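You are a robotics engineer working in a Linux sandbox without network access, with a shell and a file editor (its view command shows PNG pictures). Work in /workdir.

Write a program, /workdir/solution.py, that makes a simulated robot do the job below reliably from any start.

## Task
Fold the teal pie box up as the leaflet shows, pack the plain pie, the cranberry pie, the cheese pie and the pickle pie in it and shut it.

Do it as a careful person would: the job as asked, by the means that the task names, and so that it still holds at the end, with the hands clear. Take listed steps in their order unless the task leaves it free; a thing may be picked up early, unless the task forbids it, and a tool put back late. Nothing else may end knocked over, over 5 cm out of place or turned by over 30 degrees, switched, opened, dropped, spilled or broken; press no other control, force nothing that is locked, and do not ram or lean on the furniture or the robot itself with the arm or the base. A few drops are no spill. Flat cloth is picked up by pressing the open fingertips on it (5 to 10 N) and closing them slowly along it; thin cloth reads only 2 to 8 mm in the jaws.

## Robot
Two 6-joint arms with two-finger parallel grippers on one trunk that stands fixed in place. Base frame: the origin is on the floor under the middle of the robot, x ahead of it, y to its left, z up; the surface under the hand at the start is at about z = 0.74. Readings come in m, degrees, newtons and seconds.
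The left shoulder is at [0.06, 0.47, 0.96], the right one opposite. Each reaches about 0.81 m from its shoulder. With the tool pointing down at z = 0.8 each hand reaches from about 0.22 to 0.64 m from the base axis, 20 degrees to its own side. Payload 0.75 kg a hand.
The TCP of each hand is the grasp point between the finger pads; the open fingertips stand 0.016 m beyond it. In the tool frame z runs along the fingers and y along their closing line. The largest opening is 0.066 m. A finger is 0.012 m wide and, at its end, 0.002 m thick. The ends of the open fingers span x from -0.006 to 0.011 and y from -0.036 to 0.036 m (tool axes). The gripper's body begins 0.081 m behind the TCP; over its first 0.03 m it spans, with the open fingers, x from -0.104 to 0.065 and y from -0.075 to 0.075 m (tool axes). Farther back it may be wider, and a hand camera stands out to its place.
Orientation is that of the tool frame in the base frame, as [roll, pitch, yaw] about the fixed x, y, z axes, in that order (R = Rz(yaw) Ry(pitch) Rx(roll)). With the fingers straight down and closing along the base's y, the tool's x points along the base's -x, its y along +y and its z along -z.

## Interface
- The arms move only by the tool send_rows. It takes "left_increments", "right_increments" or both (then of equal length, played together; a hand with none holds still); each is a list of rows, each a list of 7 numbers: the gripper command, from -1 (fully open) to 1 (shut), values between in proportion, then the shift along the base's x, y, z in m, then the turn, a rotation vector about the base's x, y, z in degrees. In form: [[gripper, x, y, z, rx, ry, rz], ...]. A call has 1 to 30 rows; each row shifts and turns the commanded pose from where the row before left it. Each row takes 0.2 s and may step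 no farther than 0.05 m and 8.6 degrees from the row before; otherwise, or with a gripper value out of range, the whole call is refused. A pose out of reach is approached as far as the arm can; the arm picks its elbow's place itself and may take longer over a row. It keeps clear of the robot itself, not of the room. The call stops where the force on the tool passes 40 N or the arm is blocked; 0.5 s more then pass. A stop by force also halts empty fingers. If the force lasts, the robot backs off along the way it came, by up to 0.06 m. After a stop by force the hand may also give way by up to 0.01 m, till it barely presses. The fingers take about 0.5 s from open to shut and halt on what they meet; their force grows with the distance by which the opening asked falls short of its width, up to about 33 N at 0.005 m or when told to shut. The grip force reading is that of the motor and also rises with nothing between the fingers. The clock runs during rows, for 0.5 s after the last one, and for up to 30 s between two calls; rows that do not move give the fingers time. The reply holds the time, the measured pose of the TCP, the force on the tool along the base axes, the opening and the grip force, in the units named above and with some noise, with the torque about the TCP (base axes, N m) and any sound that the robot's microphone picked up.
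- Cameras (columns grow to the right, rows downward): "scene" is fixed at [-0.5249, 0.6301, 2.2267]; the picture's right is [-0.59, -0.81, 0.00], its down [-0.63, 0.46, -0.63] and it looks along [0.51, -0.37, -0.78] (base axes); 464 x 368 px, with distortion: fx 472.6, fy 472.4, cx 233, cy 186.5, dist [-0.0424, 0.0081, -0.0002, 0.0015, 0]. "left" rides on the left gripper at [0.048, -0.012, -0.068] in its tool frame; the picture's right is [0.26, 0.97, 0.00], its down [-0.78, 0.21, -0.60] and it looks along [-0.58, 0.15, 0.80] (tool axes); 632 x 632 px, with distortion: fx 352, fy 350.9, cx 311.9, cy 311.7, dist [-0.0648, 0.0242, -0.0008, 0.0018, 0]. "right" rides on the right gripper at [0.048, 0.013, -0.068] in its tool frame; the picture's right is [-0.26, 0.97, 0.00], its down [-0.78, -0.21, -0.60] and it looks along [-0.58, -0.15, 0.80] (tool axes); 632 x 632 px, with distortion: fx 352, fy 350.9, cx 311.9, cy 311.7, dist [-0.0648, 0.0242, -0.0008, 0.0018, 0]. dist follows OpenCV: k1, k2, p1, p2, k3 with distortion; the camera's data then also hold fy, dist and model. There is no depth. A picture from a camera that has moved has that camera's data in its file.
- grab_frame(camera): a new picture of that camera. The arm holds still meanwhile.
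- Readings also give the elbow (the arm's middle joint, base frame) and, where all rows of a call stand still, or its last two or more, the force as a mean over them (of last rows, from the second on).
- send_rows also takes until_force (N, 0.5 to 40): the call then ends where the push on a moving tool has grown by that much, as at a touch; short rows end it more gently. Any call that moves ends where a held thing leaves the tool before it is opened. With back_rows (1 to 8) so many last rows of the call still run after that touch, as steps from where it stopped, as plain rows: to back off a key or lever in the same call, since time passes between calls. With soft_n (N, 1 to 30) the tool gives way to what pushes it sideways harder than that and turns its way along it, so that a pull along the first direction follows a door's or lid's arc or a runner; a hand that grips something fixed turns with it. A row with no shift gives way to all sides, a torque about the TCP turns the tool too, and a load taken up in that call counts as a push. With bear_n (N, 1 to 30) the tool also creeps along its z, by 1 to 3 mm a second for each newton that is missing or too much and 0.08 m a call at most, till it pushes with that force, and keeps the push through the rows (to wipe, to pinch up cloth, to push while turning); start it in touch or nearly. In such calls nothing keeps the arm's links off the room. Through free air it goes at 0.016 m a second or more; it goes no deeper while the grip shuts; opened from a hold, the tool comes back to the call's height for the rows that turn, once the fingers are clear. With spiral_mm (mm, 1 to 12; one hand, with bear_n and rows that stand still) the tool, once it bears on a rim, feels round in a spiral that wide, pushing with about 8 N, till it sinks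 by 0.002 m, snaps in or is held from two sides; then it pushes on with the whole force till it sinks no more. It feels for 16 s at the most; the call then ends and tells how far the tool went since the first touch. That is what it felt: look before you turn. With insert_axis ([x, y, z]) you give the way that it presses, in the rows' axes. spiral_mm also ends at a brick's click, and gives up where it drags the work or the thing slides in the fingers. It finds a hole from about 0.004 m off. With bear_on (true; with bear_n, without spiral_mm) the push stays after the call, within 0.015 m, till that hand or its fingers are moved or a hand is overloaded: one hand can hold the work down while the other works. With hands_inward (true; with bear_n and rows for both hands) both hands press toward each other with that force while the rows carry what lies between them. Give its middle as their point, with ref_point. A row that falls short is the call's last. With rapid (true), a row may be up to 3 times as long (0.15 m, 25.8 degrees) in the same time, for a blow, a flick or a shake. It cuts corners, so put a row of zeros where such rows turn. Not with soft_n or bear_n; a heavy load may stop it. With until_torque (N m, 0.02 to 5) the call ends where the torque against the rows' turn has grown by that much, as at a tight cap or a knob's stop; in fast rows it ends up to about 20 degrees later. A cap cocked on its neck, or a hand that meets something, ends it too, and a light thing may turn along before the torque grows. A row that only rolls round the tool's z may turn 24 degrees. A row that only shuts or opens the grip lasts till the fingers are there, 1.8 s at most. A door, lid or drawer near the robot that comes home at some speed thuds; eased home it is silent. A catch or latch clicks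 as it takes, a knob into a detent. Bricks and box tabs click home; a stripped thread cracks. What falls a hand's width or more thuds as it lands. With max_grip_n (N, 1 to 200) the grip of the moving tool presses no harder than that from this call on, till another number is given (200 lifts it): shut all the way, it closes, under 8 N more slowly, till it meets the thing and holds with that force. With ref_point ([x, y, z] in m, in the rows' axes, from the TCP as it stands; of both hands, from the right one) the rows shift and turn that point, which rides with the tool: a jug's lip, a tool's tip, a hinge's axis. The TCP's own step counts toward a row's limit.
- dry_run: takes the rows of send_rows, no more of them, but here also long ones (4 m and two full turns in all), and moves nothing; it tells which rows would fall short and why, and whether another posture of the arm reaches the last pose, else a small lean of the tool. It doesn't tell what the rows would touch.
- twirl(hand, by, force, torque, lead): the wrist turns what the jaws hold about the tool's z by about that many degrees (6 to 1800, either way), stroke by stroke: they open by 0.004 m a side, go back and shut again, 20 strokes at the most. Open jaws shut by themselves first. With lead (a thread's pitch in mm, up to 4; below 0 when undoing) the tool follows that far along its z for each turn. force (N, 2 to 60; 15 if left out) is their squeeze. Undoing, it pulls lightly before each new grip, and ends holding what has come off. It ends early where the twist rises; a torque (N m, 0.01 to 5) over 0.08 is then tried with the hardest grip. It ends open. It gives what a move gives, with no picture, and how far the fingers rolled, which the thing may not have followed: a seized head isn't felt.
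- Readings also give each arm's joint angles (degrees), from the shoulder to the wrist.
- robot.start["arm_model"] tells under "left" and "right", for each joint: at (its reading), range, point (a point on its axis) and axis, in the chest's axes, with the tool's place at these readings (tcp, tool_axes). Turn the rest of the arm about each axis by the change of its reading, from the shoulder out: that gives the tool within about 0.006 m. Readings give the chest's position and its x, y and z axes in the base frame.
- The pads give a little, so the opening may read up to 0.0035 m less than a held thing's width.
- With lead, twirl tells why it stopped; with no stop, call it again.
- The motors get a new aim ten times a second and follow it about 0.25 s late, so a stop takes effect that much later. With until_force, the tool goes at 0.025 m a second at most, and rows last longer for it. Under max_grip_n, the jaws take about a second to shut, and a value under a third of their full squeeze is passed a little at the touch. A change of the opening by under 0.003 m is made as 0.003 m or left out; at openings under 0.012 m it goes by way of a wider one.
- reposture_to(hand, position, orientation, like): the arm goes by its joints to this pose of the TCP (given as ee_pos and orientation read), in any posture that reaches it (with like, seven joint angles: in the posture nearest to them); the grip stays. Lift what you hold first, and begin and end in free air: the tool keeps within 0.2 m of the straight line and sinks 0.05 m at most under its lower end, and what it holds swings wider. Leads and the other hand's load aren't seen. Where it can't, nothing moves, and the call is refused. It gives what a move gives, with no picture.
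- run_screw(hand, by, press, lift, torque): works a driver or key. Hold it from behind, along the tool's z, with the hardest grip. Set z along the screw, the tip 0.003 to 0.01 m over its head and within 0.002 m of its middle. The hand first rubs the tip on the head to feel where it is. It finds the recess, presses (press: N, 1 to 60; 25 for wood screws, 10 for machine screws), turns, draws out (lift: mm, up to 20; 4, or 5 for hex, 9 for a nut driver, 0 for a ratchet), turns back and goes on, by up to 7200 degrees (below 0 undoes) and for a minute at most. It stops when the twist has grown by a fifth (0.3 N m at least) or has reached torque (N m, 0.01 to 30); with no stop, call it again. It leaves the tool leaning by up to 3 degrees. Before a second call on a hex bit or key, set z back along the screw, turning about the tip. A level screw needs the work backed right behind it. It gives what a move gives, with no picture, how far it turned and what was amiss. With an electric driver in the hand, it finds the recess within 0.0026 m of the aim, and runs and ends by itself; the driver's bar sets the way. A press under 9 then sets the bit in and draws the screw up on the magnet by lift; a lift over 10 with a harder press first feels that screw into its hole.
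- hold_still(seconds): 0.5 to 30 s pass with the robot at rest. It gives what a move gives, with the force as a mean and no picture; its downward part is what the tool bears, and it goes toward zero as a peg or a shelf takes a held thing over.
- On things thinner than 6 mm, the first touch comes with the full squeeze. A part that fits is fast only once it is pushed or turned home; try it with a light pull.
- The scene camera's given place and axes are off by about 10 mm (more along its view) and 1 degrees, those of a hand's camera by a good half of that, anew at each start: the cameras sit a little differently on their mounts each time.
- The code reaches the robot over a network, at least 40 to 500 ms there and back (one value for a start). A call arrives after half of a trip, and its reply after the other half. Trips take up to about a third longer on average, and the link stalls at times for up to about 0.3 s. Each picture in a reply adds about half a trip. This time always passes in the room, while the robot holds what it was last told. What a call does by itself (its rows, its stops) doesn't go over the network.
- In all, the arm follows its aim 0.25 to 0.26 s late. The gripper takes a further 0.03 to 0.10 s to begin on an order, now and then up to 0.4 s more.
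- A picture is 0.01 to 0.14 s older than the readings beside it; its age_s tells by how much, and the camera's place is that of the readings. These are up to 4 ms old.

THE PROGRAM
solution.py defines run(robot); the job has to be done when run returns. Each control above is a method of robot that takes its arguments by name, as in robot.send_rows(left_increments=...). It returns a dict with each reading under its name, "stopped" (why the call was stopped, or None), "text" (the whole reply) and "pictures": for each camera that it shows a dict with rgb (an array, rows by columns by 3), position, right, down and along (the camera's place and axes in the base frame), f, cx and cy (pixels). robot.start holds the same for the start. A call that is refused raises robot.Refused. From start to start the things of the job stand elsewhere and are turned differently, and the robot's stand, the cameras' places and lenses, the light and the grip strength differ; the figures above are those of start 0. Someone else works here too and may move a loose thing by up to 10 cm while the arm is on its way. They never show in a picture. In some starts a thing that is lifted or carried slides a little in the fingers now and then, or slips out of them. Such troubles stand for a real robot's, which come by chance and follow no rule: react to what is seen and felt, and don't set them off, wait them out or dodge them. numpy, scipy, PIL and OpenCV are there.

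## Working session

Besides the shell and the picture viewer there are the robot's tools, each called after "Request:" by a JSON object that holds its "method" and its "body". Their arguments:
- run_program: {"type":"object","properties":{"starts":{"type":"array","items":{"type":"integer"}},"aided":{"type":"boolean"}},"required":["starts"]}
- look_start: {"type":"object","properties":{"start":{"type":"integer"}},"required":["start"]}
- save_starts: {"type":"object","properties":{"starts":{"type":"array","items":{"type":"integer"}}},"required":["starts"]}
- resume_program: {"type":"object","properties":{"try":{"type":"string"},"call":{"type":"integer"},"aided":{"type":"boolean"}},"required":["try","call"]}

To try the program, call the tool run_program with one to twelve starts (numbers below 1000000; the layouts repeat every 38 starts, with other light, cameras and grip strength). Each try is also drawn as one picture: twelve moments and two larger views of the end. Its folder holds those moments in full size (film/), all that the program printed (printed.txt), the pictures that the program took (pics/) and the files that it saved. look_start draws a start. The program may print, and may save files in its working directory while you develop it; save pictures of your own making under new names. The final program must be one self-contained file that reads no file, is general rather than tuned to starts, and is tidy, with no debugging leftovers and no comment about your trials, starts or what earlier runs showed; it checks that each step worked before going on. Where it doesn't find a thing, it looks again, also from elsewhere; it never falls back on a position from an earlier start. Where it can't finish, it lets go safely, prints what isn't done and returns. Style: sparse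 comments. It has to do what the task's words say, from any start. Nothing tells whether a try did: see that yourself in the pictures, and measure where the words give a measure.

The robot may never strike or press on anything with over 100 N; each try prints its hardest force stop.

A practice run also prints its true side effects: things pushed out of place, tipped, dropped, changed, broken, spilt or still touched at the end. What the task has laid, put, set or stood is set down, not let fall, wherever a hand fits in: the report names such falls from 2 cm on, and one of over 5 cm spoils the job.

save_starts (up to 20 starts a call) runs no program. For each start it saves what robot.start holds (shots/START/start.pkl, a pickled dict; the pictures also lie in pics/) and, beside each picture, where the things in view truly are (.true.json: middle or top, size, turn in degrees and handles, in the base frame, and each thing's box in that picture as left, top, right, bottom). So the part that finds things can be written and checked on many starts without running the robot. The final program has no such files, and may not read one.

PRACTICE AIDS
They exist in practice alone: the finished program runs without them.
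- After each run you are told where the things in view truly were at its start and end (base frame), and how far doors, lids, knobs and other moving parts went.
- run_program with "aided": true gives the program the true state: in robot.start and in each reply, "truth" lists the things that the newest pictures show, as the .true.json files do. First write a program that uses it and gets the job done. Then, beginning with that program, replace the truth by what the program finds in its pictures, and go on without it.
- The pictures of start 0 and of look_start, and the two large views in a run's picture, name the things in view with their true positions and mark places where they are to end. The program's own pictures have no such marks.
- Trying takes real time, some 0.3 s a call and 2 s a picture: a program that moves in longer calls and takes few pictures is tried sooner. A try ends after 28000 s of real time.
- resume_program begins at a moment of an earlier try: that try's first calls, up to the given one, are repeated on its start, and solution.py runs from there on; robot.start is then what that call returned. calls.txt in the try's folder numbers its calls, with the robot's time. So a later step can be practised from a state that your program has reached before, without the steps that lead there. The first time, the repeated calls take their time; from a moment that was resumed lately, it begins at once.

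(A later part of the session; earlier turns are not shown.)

```bash
cd /workdir; cat src/75_lid.py src/77_pies.py src/80_close.py
```

```text
# ---------------------------------------------------------------- the lid

# For each panel that hangs on the lid: the way out from its crease, and points on the crease with the side to reach them from.
HEMS = {"wing" + SIGN[s]: (s * X, [(vec(s * 82.1, y, 0), s) for y in (279, 270)]) for s in SIGN} | {
    "flap": (Y, [(vec(x, 309.6, 0), side) for x in (0, -35, 35) for side in (1, -1)])}
HEM_WIDTH = 36.6


def grasp_at(p, along, flip):
    """The tool's pose in the flat blank, closing across the card with its fingertips at p; finger flip is on the inner face."""
    return pose(p, np.stack([np.cross(flip * Z, along), flip * Z, along], 1)) @ pose(-fingertip(0))


def backed(stop, distance):
    return stop._replace(T=stop.T @ pose(-Z * distance))


def raise_stops(box, u, lean, flip, bend, pull):
    """The fingers take the lid by its flap and pull on it as they swing it up, which brings the back wall along."""
    grasp = grasp_at(vec(u, 322, 0), rot(Z * lean) @ -Y, flip)

    def stop(back, lid, opening=0, force=0.0):
        shape = box.bent({"back": back, "lid": lid, "flap": np.interp(back + lid, [80, 118], [0, -bend])})
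        return Stop(shape.frames()["flap"] @ grasp, opening, shape.frames()["lid"][:3, :3] @ vec(0, force, 0.12 * force), shape)

    back, lid = box.angles["back"], box.angles["lid"]
    lifted = stop(back, max(lid, 36 - back), 44)
    first = lifted._replace(T=shifted(lifted.T, box.point("flap", u, 322) - lifted.box.point("flap", u, 322)), box=box)
    last = stop(46, lid + 6, 26)
    return [backed(first, 45), first, lifted, lifted._replace(opening=0)] + \
        [stop(b, 28, force=pull) for b in np.linspace(back + 8, 90, 8)] + \
        [stop(76, 22, force=pull / 2), stop(62, 18), stop(46, lid + 6), last, backed(last, 45)]


def bend_stops(box, panel, point, lean, flip, lower, peak):
    """The fingers take a wing or the flap by its faces and turn it in, laying the lid back by a share meanwhile."""
    out = HEMS[panel][0]
    grasp = grasp_at(point + out * 19, rot(Z * lean) @ -out, flip)
    start, rest = box.angles[panel], rest_after(peak)

    def stop(angle, opening=0):
        keep = 1 - lower * np.clip((angle - start) / (peak - start), 0, 1)
        shape = box.bent({panel: angle, "back": box.angles["back"] * keep, "lid": box.angles["lid"] * keep})
        return Stop(shape.frames()[panel] @ grasp, opening, NO_FORCE, shape)

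    return [backed(stop(start, 36), 42), stop(start, 36)] + [stop(a) for a in np.linspace(start, peak, 9)] + \
        [stop(a) for a in np.linspace(peak, rest, 4)[1:]] + [stop(rest, 22), backed(stop(rest, 22), 42)]


def clamp_stops(box, panel, point, lean, flip, most, peak, reach=29.0):
    """One finger on the back of the lid and one on a standing wing or flap squeeze the corner between them flat."""
    out, F = HEMS[panel][0], box.frames()["lid"]
    start = box.angles[panel]

    def stop(angle, force=0.0, above=0.0, behind=0.0):
        tip = min(90 - angle / 2, most)
        turn = rot(np.cross(Z, out) * tip)
        R = turn @ grasp_at(point, rot(Z * lean) @ -out, flip)[:3, :3]
        p = point + out * (reach * cos(angle) + CARD / 2 * sin(angle)) + Z * (reach * sin(angle) - CARD / 2 * cos(angle))
        width = (p[2] + CARD / 2) / cos(tip) + behind + np.interp(angle, [95, 125], [3, -1.5])
        p = p + np.sign(R[:, 0] @ turn @ out) * R[:, 0] * TIP_WIDTH / 2 + turn @ Z * (above - width) / 2
        return Stop(F @ pose(p, R) @ pose(-fingertip(0)), min(width + above, MAX_OPEN), F[:3, :3] @ -out * force, box.bent({panel: angle}))

    first, last = stop(start, 0, 11, 5), stop(peak, 0, 38, 6)._replace(box=box.bent({panel: rest_after(peak)}))
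    return [backed(first, 55), first] + \
        [stop(a, np.interp(a, [start, start + 15, 115, 135], [0, 3, 3, 0])) for a in np.linspace(start, peak, 12)] + [last, backed(last, 60)]


class LidFolder(Folder):
    def plan_raise(self, pull):
        options = [(abs(u) / 40 + (lean / 45) ** 2 + bend / 40, 0, lambda box, how=(u, lean, flip, bend): raise_stops(box, *how, pull))
                   for u in (0, -25, 25) for lean in range(-45, 46, 15) for flip in (-1, 1) for bend in (0, 15, 30)]
        return self.best_of([(hand, options, ["flap"], floor_spots(10, -10, -30), 30) for hand in HANDS])

    def plan_bend(self, panel, peak):
        lowers = (0, 0.4, 0.8) if panel == "flap" else (0,)
        options = [((lean / 130) ** 2 + lower + i / 10, 0, lambda box, how=(point, side * lean, flip, lower): bend_stops(box, panel, *how, peak))
                   for i, (point, side) in enumerate(HEMS[panel][1]) for lean in range(0, 76, 5) for flip in (-1, 1) for lower in lowers]
        return self.best_of([(hand, options, [panel], floor_spots(10, -10, -30), 30) for hand in HANDS])

    def plan_clamp(self, panel, peak):
        options = [((lean / 130) ** 2 + i / 10 + (50 - most) / 30, 0, lambda box, how=(point, side * lean, flip, most): clamp_stops(box, panel, *how, peak))
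                   for i, (point, side) in enumerate(HEMS[panel][1]) for lean in range(0, 71, 10) for flip in (-1, 1) for most in (50, 40, 30)]
        return self.best_of([(hand, options, [panel, "lid"] + ["flap"], floor_spots(10, -10, -30), 30) for hand in HANDS])

    def play_plan(self, plan, peak, seconds):
        """Plays a stroke, waiting for the fingers where they open or shut, and holds the stop with the index peak."""
        stops = self.begin(plan)
        for part in (stops[:peak + 1 or None], stops[peak + 1:]):
            batch = []
            for stop in part:
                if abs(stop.opening - (batch[-1].opening if batch else self[plan.hand].grip)) > 18:
                    self.stroke(plan.hand, batch + [stop] * 3, step=6, turn=4)
                    batch = []
                else:
                    batch.append(stop)
            if batch:
                self.stroke(plan.hand, batch, step=6, turn=4)
            self.pause(seconds)
            seconds = 0
        self.box = stops[-1].box
        return plan.hand
# ---------------------------------------------------------------- the pies

PIE_FORCE, FULL_FORCE, PIE_WIDTH = 4.0, 200.0, 2 * PIE_RADIUS
PACKED_TOP = CARD + PIE_HEIGHT
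SLOTS = [vec(x, y, PACKED_TOP) for y in (38, -34) for x in (36, -36)]


def pie_grasp(top, heading, tilt):
    """The tool's pose with upright pads on the sides of a pie."""
    R = rot(Z * heading) @ rot(Y * tilt) @ aim(-Z, X)
    return pose(top - Z * 14 - R @ vec(TIP_X, 0, TIP_Z - 7.5), R)


def carry_stops(box, source, target, tilt, headings):
    """Above the pie, round it, shut; up, across and down; open and away."""
    way = np.linspace(source, target, 7)
    P = box.outline()
    below = P[np.linalg.norm(P[:, None, :2] - np.linspace(source, target, 30)[:, :2], axis=-1).min(1) < 60, 2]
    level = max(below.max(initial=0), PIE_TOP + 5) + 16 + PIE_HEIGHT
    first, last = pie_grasp(source, headings[0], tilt), pie_grasp(target, headings[1], tilt)
    across = [pie_grasp(vec(*p[:2], level), heading, tilt) for p, heading in zip(way, np.linspace(*headings, 7))]
    return [Stop(T, opening, NO_FORCE, box) for T, opening in [
        (shifted(first, Z * 55), MAX_OPEN), (first, MAX_OPEN), (shifted(first, Z * 12), PIE_WIDTH), *((T, PIE_WIDTH) for T in across),
        (shifted(last, Z * 25), PIE_WIDTH), (last, PIE_WIDTH + 9), (shifted(last, Z * 30), PIE_WIDTH + 9),
        (shifted(last, Z * 70), PIE_WIDTH + 9)]]


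class Packer(LidFolder):
    def pie_grasps(self, hand, top, tilt, opening):
        """The headings, best first with their costs, from which a hand gets at a pie."""
        headings, found = np.arange(-180, 180, 15.0), []
        ends = np.array([pie_grasp(top, heading, tilt) for heading in headings])
        room = np.minimum(*(ease(inverses(hand, pose(Z * z) @ ends) - self[hand].errors[:6]) for z in (0, 70)))
        for heading, T, slack in zip(headings[room > 3], ends[room > 3], room[room > 3]):
            stops = [Stop(shifted(T, Z * z), opening, NO_FORCE, self.box) for z in (0, 25)]
            Q = self.joints_along(hand, stops)
            gap = -1 if Q is None else self.room_along(hand, Q, stops, ["floor"])
            if gap >= 0:
                found.append((6 / slack + 3 / (gap + 2), heading))
        return sorted(found)[:5]

    def plan_carry(self, kind, slot):
        source, groups = self.pies.pop(kind), []
        for hand in HANDS:
            options = []
            for tilt in range(-42, 43, 7):
                picks = self.pie_grasps(hand, source, tilt, MAX_OPEN)
                options += [(a + b + (tilt / 45) ** 2 + abs(end - start) / 400, 0,
                             lambda box, how=(tilt, (start, end)): carry_stops(box, self.pies.get(kind, source), box.at(*slot), *how))
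                            for b, heading in (self.pie_grasps(hand, self.box.at(*slot), tilt, PIE_WIDTH + 9) if picks else ())
                            for a, start in picks for end in (heading - 360, heading, heading + 360) if abs(end - start) < 200]
            groups.append((hand, options, ["floor"], None, 6))
        plan = self.best_of(groups)
        self.pies[kind] = source
        return plan

    def carry(self, plan, kind, slot):
        """Takes a pie where it is seen and sets it down in its slot."""
        hand, arm = plan.hand, self[plan.hand]
        self.take_up(plan)
        top, share = fit_pie(self.look(hand), self.pies[kind], 3.0)
        if share < 0.4 or np.linalg.norm(top - self.pies[kind]) > 16:
            raise Astray(f"the {kind} pie is not where it was")
        self.pies[kind] = top
        stops = plan.stops(self.box)
        self.stroke(hand, [stops[1]._replace(T=shifted(stops[1].T, Z * 28))])
        self.home_in(hand, 1.5)
        self.stroke(hand, stops[1:2], step=4)
        self.grip(hand, 0, 8, max_grip_n=PIE_FORCE)
        held = apply(inv(arm.T), top)
        shut = [stop._replace(opening=0) for stop in stops]
        for part, step in ((shut[2:3], 4), (shut[3:-4], 12)):
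            if abs(arm.opening - PIE_WIDTH) > 7:
                raise Astray(f"the {kind} pie is not in the fingers")
            self.stroke(hand, part, step=step, turn=4, carrying=True)
            self.pies[kind] = apply(arm.T, held)
        view = self.look(hand)
        top, share = fit_pie(view, self.pies[kind], 4.0)
        held = apply(inv(arm.T), top) if share > 0.3 else held
        self.observe(hand, view)
        down = pose(self.box.at(*slot) - stops[-3].T[:3, :3] @ held, stops[-3].T[:3, :3])
        self.stroke(hand, [Stop(shifted(down, Z * 14), 0, NO_FORCE, None)], carrying=True)
        self.home_in(hand, 1.5, carrying=True)
        self.stroke(hand, [Stop(down, 0, NO_FORCE, None)], step=2.5, carrying=True)
        self.pies[kind] = self.box.at(*slot)
        self.grip(hand, PIE_WIDTH + 9, 3)
        self.stroke(hand, [Stop(shifted(down, Z * z), PIE_WIDTH + 9, NO_FORCE, None) for z in (30, 70)])
        self.grip(hand, MAX_OPEN, 2, max_grip_n=FULL_FORCE)
# ---------------------------------------------------------------- shutting the lid

LID_AJAR = 70.0
# The front hand's tilt, place and push; the rear hand's tilt and downward push.
SHUTTING = ((30, -115, 0, 29, 3), (30, -100, 1.5, 29, 3), (30, -90, 3, 29, 3), (34, -82, 4.5, 29, 4), (40, -76, 6, 29, 5),
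            (42, -75, 6, 29, 6), (42, -75, 6, 26, 8), (42, -75, 6, 23, 10), (42, -76, 6, 20, 12), (42, -78, 6, 17, 12),
            (42, -86, 3, 15, 11), (42, -110, 0, 14, 10), (42, -130, 0, 10, 12), (42, -130, 0, 8, 15))


def fork(end, tilt, yaw, flip):
    """A tool orientation in the box frame that points at the rear (end 1) or front (-1) with one finger over the other, and the lower finger."""
    R = rot(Z * yaw) @ aim(vec(0, -end * sin(tilt), -cos(tilt)), flip * X)
    return R, -end * flip


def rear_stops(box, u, yaw, flip):
    """The lower finger sets the back wall upright; then the hand turns about it, and the upper finger brings the lid over."""
    def stop(tilt, y, force, back=90.0, z=36.0):
        R, low = fork(1, tilt, yaw * tilt / 70, flip)
        T = pose(vec(u, y, z) - R @ fingertip(MAX_OPEN, low), R)
        tip = apply(T, fingertip(MAX_OPEN + 2 * TIP_THICK, -low)) - vec(0, 91.5 + 44.9 * cos(back), CARD / 2 + 44.9 * sin(back))
        shape = box.bent({"back": back, "lid": max(atan(tip[2], tip[1]) + 1 - back, box.angles["lid"])})
        return Stop(box.T @ T, MAX_OPEN, box.way(0, -force, 0) - Z * 3 * cos(tilt) * (force > 0), shape, -box.way(*Y))

    back, lid = box.angles["back"], box.angles["lid"]
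    far = 132 + 44.9 * cos(back) + (100 - 44.9 * sin(back)) / np.tan(np.radians(np.clip(back + lid, 40, 89)))
    return [stop(68, far, 0, back)] + [stop(68, y, f, b) for y, f, b in zip(np.linspace(far - 18, 93, 5), (0, 1, 2, 4, 7), np.linspace(back, 90, 5))] + \
        [stop(tilt, 93, force) for tilt, force in ((60, 8), (52, 8), (44, 7), (37, 5), (31, 3))]


def fence_stops(box, u, yaw, flip):
    """The shut fingers stand against the front wall."""
    R = box.T[:3, :3] @ fork(-1, 46, yaw, flip)[0]
    T = touching(box, "front", u, -124, R, 0, 0)
    return [Stop(shifted(T, box.way(0, -25, 30)), 0, NO_FORCE, box), Stop(shifted(T, box.way(0, -6, 0)), 0, NO_FORCE, box), Stop(T, 0, NO_FORCE, box)]


def horn_stops(box, u, yaw, flip):
    """The back of the shut fingers pushes the flap's edge in over the front wall and leads it down like a shoehorn."""
    def stop(tilt, y, force, z=58.0):
        R, low = fork(-1, tilt, yaw, flip)
        return Stop(box.T @ pose(vec(u, y, z) - R @ fingertip(2 * TIP_THICK, -low), R), 0, box.way(0, force, 0), box)

    return [stop(32, -140, 0, 62)] + [stop(*row[:3]) for row in SHUTTING] + [stop(42, -150, 0, 90)]


def press_stops(box, u, yaw, flip):
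    """The rear hand turns on about its lower finger, so that the upper one presses the lid down; the last three stops leave it."""
    def stop(tilt, forward, down, y=93.0, z=36.0):
        R, low = fork(1, tilt, yaw * tilt / 70, flip)
        shape = box.bent({"back": 90, "lid": np.interp(tilt, [8, 31], [90, LID_AJAR]), "flap": 90})
        return Stop(box.T @ pose(vec(u, y, z) - R @ fingertip(MAX_OPEN, low), R), MAX_OPEN, box.way(0, -forward, -down), shape)

    return [stop(tilt, force + 1, down) for _, _, force, tilt, down in SHUTTING] + \
        [stop(10, 0, 0, 98, 40), stop(14, 0, 0, 110, 70), stop(25, 0, 0, 135, 115)]


class Closer(Packer):
    def duet(self, stops, step=5.0, turn=3.0):
        """Plays equally long lists of stops on both hands in step."""
        tracks = {hand: [] for hand in stops}
        for both in zip(*stops.values()):
            parts = [self.track(hand, [(stop.T, stop.push)], stop.opening, step, turn, track[-1] if track else None)
                     for (hand, track), stop in zip(tracks.items(), both)]
            count = max(map(len, parts))
            for track, part in zip(tracks.values(), parts):
                track += [part[(k * len(part)) // count] for k in range(count)]
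        self.play(tracks)

    def plan_shut(self):
        """Plans for the rear and the front hand, with the joint cost in the first; None if either has none."""
        ajar = {"back": 90, "lid": LID_AJAR}
        hows = [(abs(u) / 30 + (yaw / 20) ** 2, (u, yaw, flip)) for u in (0, -20, 20) for yaw in range(-20, 21, 10) for flip in (-1, 1)]
        rear, front = HANDS[::1 if cos(self.box.yaw) > 0 else -1]
        pushes = self.choose(rear, [(k, -how[2], lambda box, how=how: rear_stops(box, *how) + press_stops(box, *how)) for k, how in hows],
                             ["back", "lid"], tries=30)
        guides = self.choose(front, [(k, 0, lambda box, how=how: fence_stops(box, *how) + horn_stops(box.bent(ajar | {"flap": 90}), *how))
                                     for k, how in hows], ["front", "ridge", "inner", "flap", "lid"], tries=30)
        return pushes and guides and pushes._replace(cost=(pushes.cost + guides.cost) / 2, hold=guides)

    def shut(self, plan):
        """Brings the lid over with its wings inside the sides, tucks the flap in and presses the lid home."""
        rear, front, count = plan.hand, plan.hold.hand, len(SHUTTING)
        self.take_up(plan._replace(hold=None))
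        self.observe(rear)
        pushes = plan.stops(self.box)[:-count - 3]
        fence = self.begin(plan.hold)[:3]
        self.stroke(front, fence)
        self.duet({rear: pushes, front: [fence[-1]._replace(push=-0.8 * stop.push * [1, 1, 0]) for stop in pushes]})
        self.box = self.box.bent({"back": 90, "lid": LID_AJAR})
        guides = plan.hold.stops(self.box)[3:]
        self.stroke(front, [fence[1], guides[0]])
        self.observe(front)
        guides, pushes = plan.hold.stops(self.box)[4:], plan.stops(self.box)[-count - 3:]
        extra, turn = np.zeros((2, 3)), self.box.T[:3, :3]
        for push, guide in zip(pushes[:count], guides):
            self.duet({hand: [stop._replace(T=shifted(stop.T, turn @ e))] for hand, stop, e in zip((rear, front), (push, guide), extra)}, 4)
            lags = np.array([self[rear].lag, self[front].lag]) @ turn - extra
            lags[1, 1] -= lags[0, 1]
            extra = np.clip(extra + 0.6 * lags * [0, 1, 1], [[0, -9, -12], [0, -5, -5]], [[0, 5, 5], [0, 12, 12]])
        self.pause(20)
        self.duet({rear: pushes[count:], front: guides[-1:] * 3})
        self.box = self.box.bent({"lid": 90, "flap": 90})
        return front
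```

```bash
cd /workdir; cat dev/exp/util.py dev/exp/full.py dev/build.py dev/calls.py dev/p.sh dev/devlog.py; cat dev/lib.py
```

```text
import time as _t, traceback as _tb
def lagof(c,h): return inv(c.box.T)[:3,:3]@c[h].lag
I=lambda v:np.round(v).astype(int).tolist()
def desc(c,plan):
    if plan is None: return print('no plan')
    s=plan.stops(c.box); T=inv(c.box.T)@s[1].T; Q=c.joints_along(plan.hand,s); hold=plan.hold
    print(f'PLAN {plan.cost:.2f} {plan.hand[0]}{plan.finger:+d} at {I(T[:3,3])} z {I(T[:3,2]*100)} y {I(T[:3,1]*100)} ease {-1 if Q is None else ease(Q).min():.0f}', '' if hold is None else f'hold {I(hold[:2,3])}')
def truths(c):
    t=c.robot.truth; return {k:t[n]['now'] for k,n in TNAME.items() if n in t and t[n]['n']==c.robot.n}
class Dev(Job):
    verbose=False
    def say(c,*a): print(c.robot.n,*a,flush=True)
    def inspect(c,hand,doubts,least=1):
        n=c.robot.n; c.robot.tag=('inspect',doubts)
        try: super().inspect(hand,doubts,least)
        finally: c.robot.tag=None
        t=truths(c); a=c.box.angles
        c.say('SEE',hand[0],I(c.box.T[:2,3]),round(c.box.yaw),' '.join(f'{k}={a[k]:.0f}/{t.get(k,np.nan):.0f}'+'!'*int(abs(a[k]-t.get(k,a[k]))>4.5) for k in CREASES if k in doubts or abs(a[k]-t.get(k,a[k]))>4.5),'||',tangles(c,doubts))
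    def observe(c,hand,view=None):
        T=c.box.T; c.robot.tag=('observe',)
        try: super().observe(hand,view)
        finally: c.robot.tag=None
        d=inv(T)@c.box.T
        if np.linalg.norm(d[:2,3])>4 or abs(d[1,0])>0.035: c.say('  moved',hand[0],d[:2,3],round(atan(d[1,0],d[0,0]),1),tangles(c))
    def pause(c,s):
        if s:
            h=next((h for h in HANDS if h in c.holding),None) or 'left'; w=c.other(h); c.look('scene'); c.say('  peak',tangles(c),'lag',lagof(c,w))
        super().pause(s)
    def drive(c,hand,stops,**k):
        ok=super().drive(hand,stops,**k)
        if not ok or k.get('follow'): c.look('scene'); c.say('  drive',ok,'lag',lagof(c,hand),tangles(c))
        return ok
    def take_up(c,plan): print(c.robot.n,end=' '); desc(c,plan); super().take_up(plan)
    def recover(c,doubts): c.say('RECOVER',_tb.format_exc().splitlines()[-1][:150]); super().recover(doubts)
    def slide_box(c,T): c.say('SLIDE to',I(T[:2,3]),round(atan(T[1,0],T[0,0]))); return super().slide_box(T)
    def work(c,what,*a):
        c.say('==',what); super().work(what,*a)
    def carry(c,plan,kind,slot):
        p=lambda:I(np.array(c.robot.truth[kind+' pie']['centre'])*1000) if kind+' pie' in c.robot.truth else None
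        c.say('CARRY',kind,I(c.pies[kind]),p())
        try: super().carry(plan,kind,slot)
        except Astray as e: c.say('  astray',e); raise
def tr(c,cam,tag=''):
    c.look(cam); print(c.robot.n,tag,'||',tangles(c))
def job(robot,first=0,last=99):
    t0=_t.time(); c=begin(robot,Dev)
    for i,(name,step) in enumerate(c.steps()):
        if first<=i<=last:
            try: step()
            except Exception as e:
                c.say('FAILED',name,repr(e)); 
                if not isinstance(e,Trouble): print(_tb.format_exc()[-900:])
                break
            ckpt(c,f's{i}')
    else: c.say('DONE')
    c.withdraw(); c.look('scene'); _LAST.clear(); c.say('END',tangles(c),f'real {_t.time()-t0:.0f}')
    return c
def run(robot): job(robot)
"""build.py [EXP [RUN:CKPT]]"""
import sys, glob, base64, pickle
parts=[open(f).read() for f in sorted(glob.glob('/workdir/src/*.py'))]
if len(sys.argv)>1:
    res=''
    if len(sys.argv)>2:
        r,name=sys.argv[2].split(':'); f=glob.glob(f'/workdir/runs/{r if "_" in r else "%03d_"%int(r)}*')[0]
        if name.isdigit():
            L=open(f+'/log.pkl','rb')
            while (e:=pickle.load(L))['n']!=int(name): pass
            b=e['note']['state']
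        else: b=open(f+f'/ck_{name}.pkl','rb').read()
        res=base64.b64encode(b).decode()
        print('resume',f,'call',pickle.loads(b)['n'])
    parts.append(f'RESUME="{res}"\n'+open('/workdir/dev/devlog.py').read()); parts.append(open('/workdir/dev/exp/util.py').read()); parts.append(open(f'/workdir/dev/exp/{sys.argv[1]}.py').read())
open('/workdir/solution.py','w').write('\n\n'.join(p.rstrip('\n')+'\n' for p in parts))
compile(open('/workdir/solution.py').read(),'solution.py','exec')
"""calls.py RUN START FROM TO : tips in the believed box frame, goal-tip lag and force"""
exec(open('/workdir/dev/lib.py').read())
np.set_printoptions(precision=0,suppress=True)
d=f'/workdir/runs/{int(sys.argv[1]):03d}_start{sys.argv[2]}'; a,b=int(sys.argv[3]),int(sys.argv[4]); hands=sys.argv[5:] or HANDS
f=open(d+'/log.pkl','rb'); I=lambda v:' '.join(f'{x:.0f}' for x in v)
while True:
    try: e=pickle.load(f)
    except EOFError: break
    if e['n']>b: break
    if e['n']<a or 'left_ee_pos' not in e['reply']: continue
    st=pickle.loads(e['note']['state']); B=inv(st['box'][0]); out=[]
    for h in hands:
        A=Arm(h,e['reply']); j=A.joints,A.opening,A.force; A.__dict__.update(st['arms'][h]); A.joints,A.opening,A.force=j
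        if np.abs(A.aimed-PARK).max()>1: out.append(f"{h[0]} tip {I(apply(B,A.tip(A.finger)))} o{A.opening:.0f} lag {I(B[:3,:3]@A.lag)} push {I(B[:3,:3]@A.push)} F {I(B[:3,:3]@A.force)}")
    print(e['n'],' | '.join(out),e['reply']['stopped'] or '')
#!/bin/bash
# p.sh RUN [START] [pattern]
for d in /workdir/runs/$(printf %03d $((10#$1)))_start${2:-*}; do echo "#### $(basename $d)"; f=$d/dev.txt; [ -f $f ] || f=$d/printed.txt
grep -E "${3:-.}" $f | sed -e 's/  */ /g' -e 's/\. / /g' -e 's/\.\]/]/g' -e 's/\[ /[/g' -e 's/, /,/g' -e 's/ || $//' | cut -c1-200; done
import pickle as _pk, base64 as _b64
np.set_printoptions(precision=1, suppress=True, linewidth=200)
_OUT=open('dev.txt','a'); _print=print
def print(*a,**k): k.pop('flush',0); _print(*a,file=_OUT,flush=True,**k)
class Logged:
    def __init__(s, robot):
        s.robot, s.start, s.Refused, s.f, s.n, s.truth, s.note, s.tag = robot, robot.start, robot.Refused, open('log.pkl', 'wb'), 0, {}, None, None
        s.put('start', {}, robot.start)
    def put(s, name, kw, r):
        for t in r.get('truth', []) or []: s.truth[t['name'].replace('teal pie box ', '')] = dict(t, n=s.n)
        r = dict(r); r['pictures'] = {k: dict(c, rgb=cv2.imencode('.png', c['rgb'], [cv2.IMWRITE_PNG_COMPRESSION,1])[1].ravel()) for k, c in r.get('pictures', {}).items()}
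        _pk.dump(dict(name=name, kw=kw, reply=r, n=s.n, tag=s.tag, note=s.note() if s.note else None), s.f); s.f.flush()
    def __getattr__(s, name):
        def call(**kw):
            r = getattr(s.robot, name)(**kw); s.n += 1; s.put(name, kw, r)
            for l in r["text"].splitlines():
                if not l.startswith(("left","right","clock","chest","taken","truth","stops so far")): print(s.n,"!",l[:110])
            return r
        return call
def _state(c):
    d={k:v for k,v in c.__dict__.items() if k not in ('robot','arms','box','last_views')}
    d['arms']={h:dict(c[h].__dict__) for h in HANDS}; d['box']=None if c.box is None else (c.box.T,dict(c.box.angles)); d['n']=c.robot.n; d['truth']=c.robot.truth
    return d
def ckpt(c,name):
    _pk.dump(_state(c),open(f'ck_{name}.pkl','wb')); print(c.robot.n,'CKPT',name)
def begin(robot,cls=None):
    robot=Logged(robot); c=(cls or Cell)(robot)
    if RESUME:
        d=_pk.loads(_b64.b64decode(RESUME)); robot.n=d.pop('n'); robot.truth=d.pop('truth')
        for h,a in d.pop('arms').items(): c[h].__dict__.update(a)
        if 'left_ee_pos' in robot.start:
            if robot.start.get('clock',0)>0: [c[h].update(robot.start) for h in HANDS]
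        T,ang=d.pop('box'); c.box=Carton(0,0,0,ang); c.box.T=T; d.pop('verbose',0); d.pop('fixtures',0); c.__dict__.update(d); [c.look(h) for h in HANDS if hasattr(robot.robot,'grab_frame')]
    robot.note=lambda:dict(state=_pk.dumps(_state(c)),box=None if c.box is None else (c.box.T.copy(),dict(c.box.angles)),**{h:dict(errors=c[h].errors,mount=c[h].mount,aimed=c[h].aimed,command=c[h].command) for h in HANDS})
    return c
TNAME={'side-':'left side','side+':'right side','fear-':'left front ear','fear+':'right front ear','bear-':'left back ear','bear+':'right back ear','front':'front wall','ridge':'wall top','inner':'inner wall','back':'back wall','lid':'lid','wing-':'left lid wing','wing+':'right lid wing','flap':'lid flap'}
_LAST={}
def tangles(c,skip=()):
    """only what changed"""
    t=c.robot.truth; n=c.robot.n
    b=t.get('teal pie box'); now={k:round(t[v]['now']) for k,v in TNAME.items() if v in t and t[v]['n']==n}
    if b and b['n']==n: now['box']=f"{b['centre'][0]*1000:.0f},{b['centre'][1]*1000:.0f},{b['yaw']:.0f}{'/%d'%b['tilt'] if b['tilt'] else ''}"
    out=' '.join(f'{k}={v}' for k,v in now.items() if _LAST.get(k,0)!=v and k not in skip); _LAST.update(now); return out
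FING={}
def show(c,tag,cam=None):
    if cam: c.look(cam)
    s=' | '.join(f"{h[0]} tip {apply(inv(c.box.T),c[h].tip(FING.get(h,0)))} lag {inv(c.box.T)[:3,:3]@apply(c[h].goal-c[h].T,Z*TIP_Z)} F {inv(c.box.T)[:3,:3]@c[h].force}" for h in HANDS if np.abs(c[h].aimed-PARK).max()>1)
    print(c.robot.n,tag,s,'||',tangles(c) if cam else '')
import glob as _g, pickle, json, sys, os
for _f in sorted(_g.glob('/workdir/src/*.py')): exec(compile(open(_f).read(),_f,'exec'))
np.set_printoptions(precision=2,suppress=True,linewidth=170)
def lastrun(k=-1): return sorted(_g.glob('/workdir/runs/*'),key=lambda s:int(os.path.basename(s).split('_')[0]))[k]
def rundir(n): return _g.glob(f'/workdir/runs/{int(n):03d}_*')[0]
def loadlog(d):
    out=[]
    with open(d+'/log.pkl','rb') as f:
        while True:
            try: out.append(pickle.load(f))
            except EOFError: break
    for e in out:
        for c in e['reply'].get('pictures',{}).values():
            if c['rgb'].ndim==1: c['rgb']=cv2.imdecode(c['rgb'],1)
    return out
def truth_of(s):
    T={}
    for cam in ['left','scene','right']:
        for t in json.load(open(f'/workdir/shots/{s}/pics/000_{cam}.true.json'))['things']: T[t['name']]=t
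    return T
def rd(r,h): return pose(np.array(r[h+'_ee_pos'])*1000,Rotation.from_euler('xyz',r[h+'_orientation'],degrees=True).as_matrix())
def draw(view,carton,T=None,tag=''):
    T=view.T if T is None else T
    im=view.rgb[...,::-1].copy(); P,u,n,o,free=visible_edges(view,T,np.array(list(carton.frames().values())))
    for a,f in zip(u,free): cv2.circle(im,tuple(np.round(a*8).astype(int)),8,(0,0,255) if f else (0,255,255),-1,cv2.LINE_AA,3)
    im[view.hidden>0]=im[view.hidden>0]*0.7+[50,0,0]
    cv2.putText(im,str(tag),(5,im.shape[0]-10),0,0.8,(0,255,255),2)
    return im
def montage(ims,cols,w,name='m'):
    ims=[cv2.resize(i,(w,int(w*i.shape[0]/i.shape[1])),interpolation=cv2.INTER_AREA if w<i.shape[1] else cv2.INTER_CUBIC) for i in ims]
    H=max(i.shape[0] for i in ims); ims=[np.pad(i,((0,H-i.shape[0]),(0,0),(0,0))) for i in ims]
    while len(ims)%cols: ims.append(np.zeros_like(ims[0]))
    cv2.imwrite(f'/workdir/view/{name}.png',np.vstack([np.hstack(ims[i:i+cols]) for i in range(0,len(ims),cols)]))
TP=np.load('/workdir/dev/truepose.npy')*[1000,1000,180/np.pi]
TNAME={'side-':'left side','side+':'right side','fear-':'left front ear','fear+':'right front ear','bear-':'left back ear','bear+':'right back ear','front':'front wall','ridge':'wall top','inner':'inner wall','back':'back wall','lid':'lid','wing-':'left lid wing','wing+':'right lid wing','flap':'lid flap'}
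def views_of(run,which=None):
    """(n, camera, view with the model's pose, truth dict so far, note)"""
    last,truth=None,{}
    for e in loadlog(rundir(run) if not isinstance(run,str) else run):
        r=e['reply']
        for t in r.get('truth',[]) or []: truth[t['name'].replace('teal pie box ','')]=dict(t,n=e['n'])
        if 'left_ee_pos' in r: last=r
        if e['name']=='grab_frame' and (which is None or e['n'] in which):
            h=e['kw']['camera']; v=View(r['pictures'][h])
            if h in HANDS: A=Arm(h,last); A.errors=e['note'][h]['errors']; v.T=A.T@e['note'][h]['mount']; v.arm=A
            for g in HANDS:
                A=Arm(g,last); A.errors=e['note'][g]['errors']; A.cover(v,g==h)
            yield e['n'],h,v,dict(truth),e['note']
def tang(truth): return {k:truth[n]['now'] for k,n in TNAME.items() if n in truth}
```

```bash
cd /workdir; dev/p.sh 57; ls runs/057_start27
```

```text
#### 057_start11
51 CKPT s0
51 == the side+ wall is not up
51 PLAN 1.52 l-1 at [119,-107,21] z [-18,-54,-82] y [-95,-11,28] ease 20 hold [-25,-115]
69 drive True lag [4.8 -0.2 -3.2] side+=43 fear-=4 fear+=31 front=4 back=-2 box=319,140,11/4
72 FAILED folding up the sides TypeError("can't multiply sequence by non-int of type 'numpy.bool'")
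Traceback (most recent call last):
 File "solution.py",line 2465,in job
 try: step()
 ~~~~^^
 File "solution.py",line 2333,in <lambda>
 ("folding up the sides",lambda: [self.fold_side(s * far()) for s in (1,-1)]),
 ~~~~~~~~~~~~~~^^^^^^^^^^^
 File "solution.py",line 2240,in fold_side
 self.work(f"the {name} wall is not up",lambda a: a[name] > 84,{name: (0,108)} | {e.panel: (-60,45) for e in ears},stroke,8)
 ~~~~~~~~~^^^^^^^^^^^^^^^^^^^^^^^^^^^^^^^^^^^^^^^^^^^^^^^^^^^^^^^^^^^^^^^^^^^^^^^^^^^^^^^^^^^^^^^^^^^^^^^^^^^^^^^^^^^^^^^^^^^^^^^^
 File "solution.py",line 2453,in work
 c.say('==',what); super().work(what,*a)
 ~~~~~~~~~~~~^^^^^^^^^
 File "solution.py",line 2221,in work
 self.inspect(hand,doubts)
 ~~~~~~~~~~~~^^^^^^^^^^^^^^
 File "solution.py",line 2434,in inspect
 c.say('SEE',hand[0],I(c.box.T[:2,3]),round(c.box.yaw),' '.join(f'{k}={a[k]:.0f}/{t.get(k,np.nan):.0f}'+'!'*(abs(a[k]-t.get(k,a[k]))>4.5) for k in CREASES if k in doubts or abs(a[k]-t.get(k,a[k]))>4.5
 ~~~~~~~~^^^^^^^^^^^^^^^^^^^^^^^^^^^^^^^^^^^^^^^^^^^^^^^^^^^^^^^^^^^^^^^^^^^^^^^^^^^^^^^^^^^^^^^^^^^^^^^^^^^^^^^^^^^^^^^^^^^^^^^^^^^^^^^^^^^^^^^^^^
 File "solution.py",line 2434,in <genexpr>
 c.say('SEE',hand[0],I(c.box.T[:2,3]),round(c.box.yaw),' '.join(f'{k}={a[k]:.0f}/{t.get(k,np.nan):.0f}'+'!'*(abs(a[k]-t.get(k,a[k]))>4.5) for k in CREASES if k in doubts or abs(a[k]-t.get(k,a[k]))>4.5
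 ~~~^^~~~~~~~~~~~~~~~~~~~~~~~~~~~~
TypeError: can't multiply sequence by non-int of type 'numpy.bool'
77 END box=318,140,11 real 151
#### 057_start12
51 CKPT s0
51 == the side+ wall is not up
51 SLIDE to [355,60] 24
53 PLAN 0.49 l+0 at [3,-4,20] z [12,-17,-98] y [80,60,0] ease 22 
62 SEE l [369,58] 5 || box=363,62,6
62 PLAN 1.65 l-1 at [120,114,22] z [-24,-26,-93] y [-97,-1,25] ease 21 hold [-30,106]
77 drive False lag [37.4 20.9 6 ] side+=1 box=355,59,7
80 FAILED folding up the sides TypeError("can't multiply sequence by non-int of type 'numpy.bool'")
Traceback (most recent call last):
 File "solution.py",line 2465,in job
 try: step()
 ~~~~^^
 File "solution.py",line 2333,in <lambda>
 ("folding up the sides",lambda: [self.fold_side(s * far()) for s in (1,-1)]),
 ~~~~~~~~~~~~~~^^^^^^^^^^^
 File "solution.py",line 2240,in fold_side
 self.work(f"the {name} wall is not up",lambda a: a[name] > 84,{name: (0,108)} | {e.panel: (-60,45) for e in ears},stroke,8)
 ~~~~~~~~~^^^^^^^^^^^^^^^^^^^^^^^^^^^^^^^^^^^^^^^^^^^^^^^^^^^^^^^^^^^^^^^^^^^^^^^^^^^^^^^^^^^^^^^^^^^^^^^^^^^^^^^^^^^^^^^^^^^^^^^^
 File "solution.py",line 2453,in work
 c.say('==',what); super().work(what,*a)
 ~~~~~~~~~~~~^^^^^^^^^
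 File "solution.py",line 2221,in work
 self.inspect(hand,doubts)
 ~~~~~~~~~~~~^^^^^^^^^^^^^^
 File "solution.py",line 2434,in inspect
 c.say('SEE',hand[0],I(c.box.T[:2,3]),round(c.box.yaw),' '.join(f'{k}={a[k]:.0f}/{t.get(k,np.nan):.0f}'+'!'*(abs(a[k]-t.get(k,a[k]))>4.5) for k in CREASES if k in doubts or abs(a[k]-t.get(k,a[k]))>4.5
 ~~~~~~~~^^^^^^^^^^^^^^^^^^^^^^^^^^^^^^^^^^^^^^^^^^^^^^^^^^^^^^^^^^^^^^^^^^^^^^^^^^^^^^^^^^^^^^^^^^^^^^^^^^^^^^^^^^^^^^^^^^^^^^^^^^^^^^^^^^^^^^^^^^
 File "solution.py",line 2434,in <genexpr>
 c.say('SEE',hand[0],I(c.box.T[:2,3]),round(c.box.yaw),' '.join(f'{k}={a[k]:.0f}/{t.get(k,np.nan):.0f}'+'!'*(abs(a[k]-t.get(k,a[k]))>4.5) for k in CREASES if k in doubts or abs(a[k]-t.get(k,a[k]))>4.5
 ~~~^^~~~~~~~~~~~~~~~~~~~~~~~~~~~~
TypeError: can't multiply sequence by non-int of type 'numpy.bool'
86 END box=355,59,7 real 189
#### 057_start2
41 CKPT s0
41 == the side+ wall is not up
41 SLIDE to [400,60] 24
42 PLAN 0.60 l+0 at [1,0,21] z [32,-25,-91] y [62,78,0] ease 18 
51 SEE l [409,55] 9 || box=408,58,9
51 PLAN 2.16 l-1 at [120,118,21] z [-26,-39,-88] y [-96,5,26] ease 18 hold [-30,106]
55 moved r [8.7 2 ] 1.0 
57 moved l [-7.4 0.3] -1.0 
63 drive False lag [40.2 24.9 5.2] side+=1 box=397,53,10
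66 FAILED folding up the sides TypeError("can't multiply sequence by non-int of type 'numpy.bool'")
Traceback (most recent call last):
 File "solution.py",line 2465,in job
 try: step()
 ~~~~^^
 File "solution.py",line 2333,in <lambda>
 ("folding up the sides",lambda: [self.fold_side(s * far()) for s in (1,-1)]),
 ~~~~~~~~~~~~~~^^^^^^^^^^^
 File "solution.py",line 2240,in fold_side
 self.work(f"the {name} wall is not up",lambda a: a[name] > 84,{name: (0,108)} | {e.panel: (-60,45) for e in ears},stroke,8)
 ~~~~~~~~~^^^^^^^^^^^^^^^^^^^^^^^^^^^^^^^^^^^^^^^^^^^^^^^^^^^^^^^^^^^^^^^^^^^^^^^^^^^^^^^^^^^^^^^^^^^^^^^^^^^^^^^^^^^^^^^^^^^^^^^^
 File "solution.py",line 2453,in work
 c.say('==',what); super().work(what,*a)
 ~~~~~~~~~~~~^^^^^^^^^
 File "solution.py",line 2221,in work
 self.inspect(hand,doubts)
 ~~~~~~~~~~~~^^^^^^^^^^^^^^
 File "solution.py",line 2434,in inspect
 c.say('SEE',hand[0],I(c.box.T[:2,3]),round(c.box.yaw),' '.join(f'{k}={a[k]:.0f}/{t.get(k,np.nan):.0f}'+'!'*(abs(a[k]-t.get(k,a[k]))>4.5) for k in CREASES if k in doubts or abs(a[k]-t.get(k,a[k]))>4.5
 ~~~~~~~~^^^^^^^^^^^^^^^^^^^^^^^^^^^^^^^^^^^^^^^^^^^^^^^^^^^^^^^^^^^^^^^^^^^^^^^^^^^^^^^^^^^^^^^^^^^^^^^^^^^^^^^^^^^^^^^^^^^^^^^^^^^^^^^^^^^^^^^^^^
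 File "solution.py",line 2434,in <genexpr>
 c.say('SEE',hand[0],I(c.box.T[:2,3]),round(c.box.yaw),' '.join(f'{k}={a[k]:.0f}/{t.get(k,np.nan):.0f}'+'!'*(abs(a[k]-t.get(k,a[k]))>4.5) for k in CREASES if k in doubts or abs(a[k]-t.get(k,a[k]))>4.5
 ~~~^^~~~~~~~~~~~~~~~~~~~~~~~~~~~~
TypeError: can't multiply sequence by non-int of type 'numpy.bool'
72 END box=397,53,10 real 185
#### 057_start20
47 CKPT s0
47 == the side+ wall is not up
47 SLIDE to [355,60] 24
51 PLAN 0.45 l+0 at [3,-3,20] z [16,-13,-98] y [61,79,0] ease 24 
62 SEE l [363,64] -7 || box=360,65,-7
62 PLAN 1.59 r+1 at [120,-115,22] z [-25,26,-93] y [97,2,-25] ease 10 hold [-30,-108]
74 ! stops so far: 1,the hardest at 40 N
74 ! stopped in row 3 (left hand): the force on the tool passed its limit at 40 N (the readings are from after the 
74 RECOVER <run_path>.Astray: stopped in row 3 (left hand): the force on the tool passed its limit at 40 N (the readings are from after the stop); the commanded 
75 ! stops so far: 1,the hardest at 40 N
76 ! stops so far: 1,the hardest at 40 N
77 ! stops so far: 1,the hardest at 40 N
78 ! stops so far: 1,the hardest at 40 N
79 ! stops so far: 1,the hardest at 40 N
80 ! stops so far: 1,the hardest at 40 N
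81 ! stops so far: 1,the hardest at 40 N
82 ! stops so far: 1,the hardest at 40 N
84 ! stops so far: 1,the hardest at 40 N
85 FAILED folding up the sides TypeError("can't multiply sequence by non-int of type 'numpy.bool'")
Traceback (most recent call last):
 File "solution.py",line 2219,in work
 hand = stroke(self.box.angles,attempt)
 File "solution.py",line 2236,in stroke
 return self.nip(self.situate(lambda: self.plan_nip(ears,42,min(12 + attempt,15)),spots,1.4))
 ~~~~~~~~^^^^^^^^^^^^^^^^^^^^^^^^^^^^^^^^^^^^^^^^^^^^^^^^^^^^^^^^^^^^^^^^^^^^^^^^^^^^^^^^^^
 File "solution.py",line 1853,in nip
 self.stroke(plan.hand,part,step=3.5)
 ~~~~~~~~~~~^^^^^^^^^^^^^^^^^^^^^^^^^^^
 File "solution.py",line 1527,in stroke
 self.play(tracks,**options)
 ~~~~~~~~~^^^^^^^^^^^^^^^^^^^
 File "solution.py",line 983,in play
 raise Astray(stopped)
<run_path>.Astray: stopped in row 3 (left hand): the force on the tool passed its limit at 40 N (the readings are from after the stop); the commanded pose is now the measured one
During handling of the above exception,another exception occurred:
Traceback (most recent call last):
 File "solution.py",line 2465,in job
 try: step()
 ~~~~^^
 File "solution.py",line 2333,in <lambda>
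 ("folding up the sides",lambda: [self.fold_side(s * far()) for s in (1,-1)]),
 ~~~~~~~~~~~~~~^^^^^^^^^^^
 File "solution.py",line 2240,in fold_side
 self.work(f"the {name} wall is not up",lambda a: a[name] > 84,{name: (0,108)} | {e.panel: (-60,45) for e in ears},stroke,8)
 ~~~~~~~~~^^^^^^^^^^^^^^^^^^^^^^^^^^^^^^^^^^^^^^^^^^^^^^^^^^^^^^^^^^^^^^^^^^^^^^^^^^^^^^^^^^^^^^^^^^^^^^^^^^^^^^^^^^^^^^^^^^^^^^^^
 File "solution.py",line 2453,in work
 c.say('==',what); super().work(what,*a)
 ~~~~~~~~~~~~^^^^^^^^^
 File "solution.py",line 2224,in work
 self.recover(doubts)
 ~~~~~~~~~~~~^^^^^^^^
 File "solution.py",line 2450,in recover
 def recover(c,doubts): c.say('RECOVER',_tb.format_exc().splitlines()[-1][:150]); super().recover(doubts)
 ~~~~~~~~~~~~~~~^^^^^^^^
 File "solution.py",line 2206,in recover
 return self.inspect(hand,doubts,2)
 ~~~~~~~~~~~~^^^^^^^^^^^^^^^^^
 File "solution.py",line 2434,in inspect
 c.say('SEE',hand[0],I(c.box.T[:2,3]),round(c.box.yaw),' '.join(f'{k}={a[k]:.0f}/{t.get(k,np.nan):.0f}'+'!'*(abs(a[k]-t.get(k,a[k]))>4.5) for k in CREASES if k in doubts or abs(a[k]-t.get(k,a[k]))>4.5
 ~~~~~~~~^^^^^^^^^^^^^^^^^^^^^^^^^^^^^^^^^^^^^^^^^^^^^^^^^^^^^^^^^^^^^^^^^^^^^^^^^^^^^^^^^^^^^^^^^^^^^^^^^^^^^^^^^^^^^^^^^^^^^^^^^^^^^^^^^^^^^^^^^^
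 File "solution.py",line 2434,in <genexpr>
 c.say('SEE',hand[0],I(c.box.T[:2,3]),round(c.box.yaw),' '.join(f'{k}={a[k]:.0f}/{t.get(k,np.nan):.0f}'+'!'*(abs(a[k]-t.get(k,a[k]))>4.5) for k in CREASES if k in doubts or abs(a[k]-t.get(k,a[k]))>4.5
 ~~~^^~~~~~~~~~~~~~~~~~~~~~~~~~~~~
TypeError: can't multiply sequence by non-int of type 'numpy.bool'
86 ! stops so far: 1,the hardest at 40 N
87 ! stops so far: 1,the hardest at 40 N
88 ! stops so far: 1,the hardest at 40 N
89 ! stops so far: 1,the hardest at 40 N
90 ! stops so far: 1,the hardest at 40 N
91 ! stops so far: 1,the hardest at 40 N
92 END box=329,88,-12 real 186
#### 057_start27
44 CKPT s0
44 == the side+ wall is not up
44 PLAN 1.46 r+1 at [120,-118,21] z [-27,38,-88] y [96,9,-26] ease 16 hold [-30,-108]
50 moved r [-1.1 -3.9] 0.3 box=366,59,-11
55 drive False lag [56.1 -24.1 4.2] box=325,87,-18
60 FAILED folding up the sides TypeError("can't multiply sequence by non-int of type 'numpy.bool'")
Traceback (most recent call last):
 File "solution.py",line 2465,in job
 try: step()
 ~~~~^^
 File "solution.py",line 2333,in <lambda>
 ("folding up the sides",lambda: [self.fold_side(s * far()) for s in (1,-1)]),
 ~~~~~~~~~~~~~~^^^^^^^^^^^
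 File "solution.py",line 2240,in fold_side
 self.work(f"the {name} wall is not up",lambda a: a[name] > 84,{name: (0,108)} | {e.panel: (-60,45) for e in ears},stroke,8)
 ~~~~~~~~~^^^^^^^^^^^^^^^^^^^^^^^^^^^^^^^^^^^^^^^^^^^^^^^^^^^^^^^^^^^^^^^^^^^^^^^^^^^^^^^^^^^^^^^^^^^^^^^^^^^^^^^^^^^^^^^^^^^^^^^^
 File "solution.py",line 2453,in work
 c.say('==',what); super().work(what,*a)
 ~~~~~~~~~~~~^^^^^^^^^
 File "solution.py",line 2221,in work
 self.inspect(hand,doubts)
 ~~~~~~~~~~~~^^^^^^^^^^^^^^
 File "solution.py",line 2434,in inspect
 c.say('SEE',hand[0],I(c.box.T[:2,3]),round(c.box.yaw),' '.join(f'{k}={a[k]:.0f}/{t.get(k,np.nan):.0f}'+'!'*(abs(a[k]-t.get(k,a[k]))>4.5) for k in CREASES if k in doubts or abs(a[k]-t.get(k,a[k]))>4.5
 ~~~~~~~~^^^^^^^^^^^^^^^^^^^^^^^^^^^^^^^^^^^^^^^^^^^^^^^^^^^^^^^^^^^^^^^^^^^^^^^^^^^^^^^^^^^^^^^^^^^^^^^^^^^^^^^^^^^^^^^^^^^^^^^^^^^^^^^^^^^^^^^^^^
 File "solution.py",line 2434,in <genexpr>
 c.say('SEE',hand[0],I(c.box.T[:2,3]),round(c.box.yaw),' '.join(f'{k}={a[k]:.0f}/{t.get(k,np.nan):.0f}'+'!'*(abs(a[k]-t.get(k,a[k]))>4.5) for k in CREASES if k in doubts or abs(a[k]-t.get(k,a[k]))>4.5
 ~~~^^~~~~~~~~~~~~~~~~~~~~~~~~~~~~
TypeError: can't multiply sequence by non-int of type 'numpy.bool'
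67 END box=322,85,-18 real 162
#### 057_start33
49 CKPT s0
49 == the side+ wall is not up
49 PLAN 1.59 r+1 at [120,-119,21] z [-23,52,-82] y [96,-2,-28] ease 16 hold [-28,-111]
65 drive True lag [3.8 0.1 -2.8] side+=36 fear+=32 box=369,134,-17
70 FAILED folding up the sides TypeError("can't multiply sequence by non-int of type 'numpy.bool'")
Traceback (most recent call last):
 File "solution.py",line 2465,in job
 try: step()
 ~~~~^^
 File "solution.py",line 2333,in <lambda>
 ("folding up the sides",lambda: [self.fold_side(s * far()) for s in (1,-1)]),
 ~~~~~~~~~~~~~~^^^^^^^^^^^
 File "solution.py",line 2240,in fold_side
 self.work(f"the {name} wall is not up",lambda a: a[name] > 84,{name: (0,108)} | {e.panel: (-60,45) for e in ears},stroke,8)
 ~~~~~~~~~^^^^^^^^^^^^^^^^^^^^^^^^^^^^^^^^^^^^^^^^^^^^^^^^^^^^^^^^^^^^^^^^^^^^^^^^^^^^^^^^^^^^^^^^^^^^^^^^^^^^^^^^^^^^^^^^^^^^^^^^
 File "solution.py",line 2453,in work
 c.say('==',what); super().work(what,*a)
 ~~~~~~~~~~~~^^^^^^^^^
 File "solution.py",line 2221,in work
 self.inspect(hand,doubts)
 ~~~~~~~~~~~~^^^^^^^^^^^^^^
 File "solution.py",line 2434,in inspect
 c.say('SEE',hand[0],I(c.box.T[:2,3]),round(c.box.yaw),' '.join(f'{k}={a[k]:.0f}/{t.get(k,np.nan):.0f}'+'!'*(abs(a[k]-t.get(k,a[k]))>4.5) for k in CREASES if k in doubts or abs(a[k]-t.get(k,a[k]))>4.5
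 ~~~~~~~~^^^^^^^^^^^^^^^^^^^^^^^^^^^^^^^^^^^^^^^^^^^^^^^^^^^^^^^^^^^^^^^^^^^^^^^^^^^^^^^^^^^^^^^^^^^^^^^^^^^^^^^^^^^^^^^^^^^^^^^^^^^^^^^^^^^^^^^^^^
 File "solution.py",line 2434,in <genexpr>
 c.say('SEE',hand[0],I(c.box.T[:2,3]),round(c.box.yaw),' '.join(f'{k}={a[k]:.0f}/{t.get(k,np.nan):.0f}'+'!'*(abs(a[k]-t.get(k,a[k]))>4.5) for k in CREASES if k in doubts or abs(a[k]-t.get(k,a[k]))>4.5
 ~~~^^~~~~~~~~~~~~~~~~~~~~~~~~~~~~
TypeError: can't multiply sequence by non-int of type 'numpy.bool'
75 END box=369,134,-17 real 159
calls.txt
ck_s0.pkl
film
film.png
log.pkl
pics
printed.txt
solution.py
```

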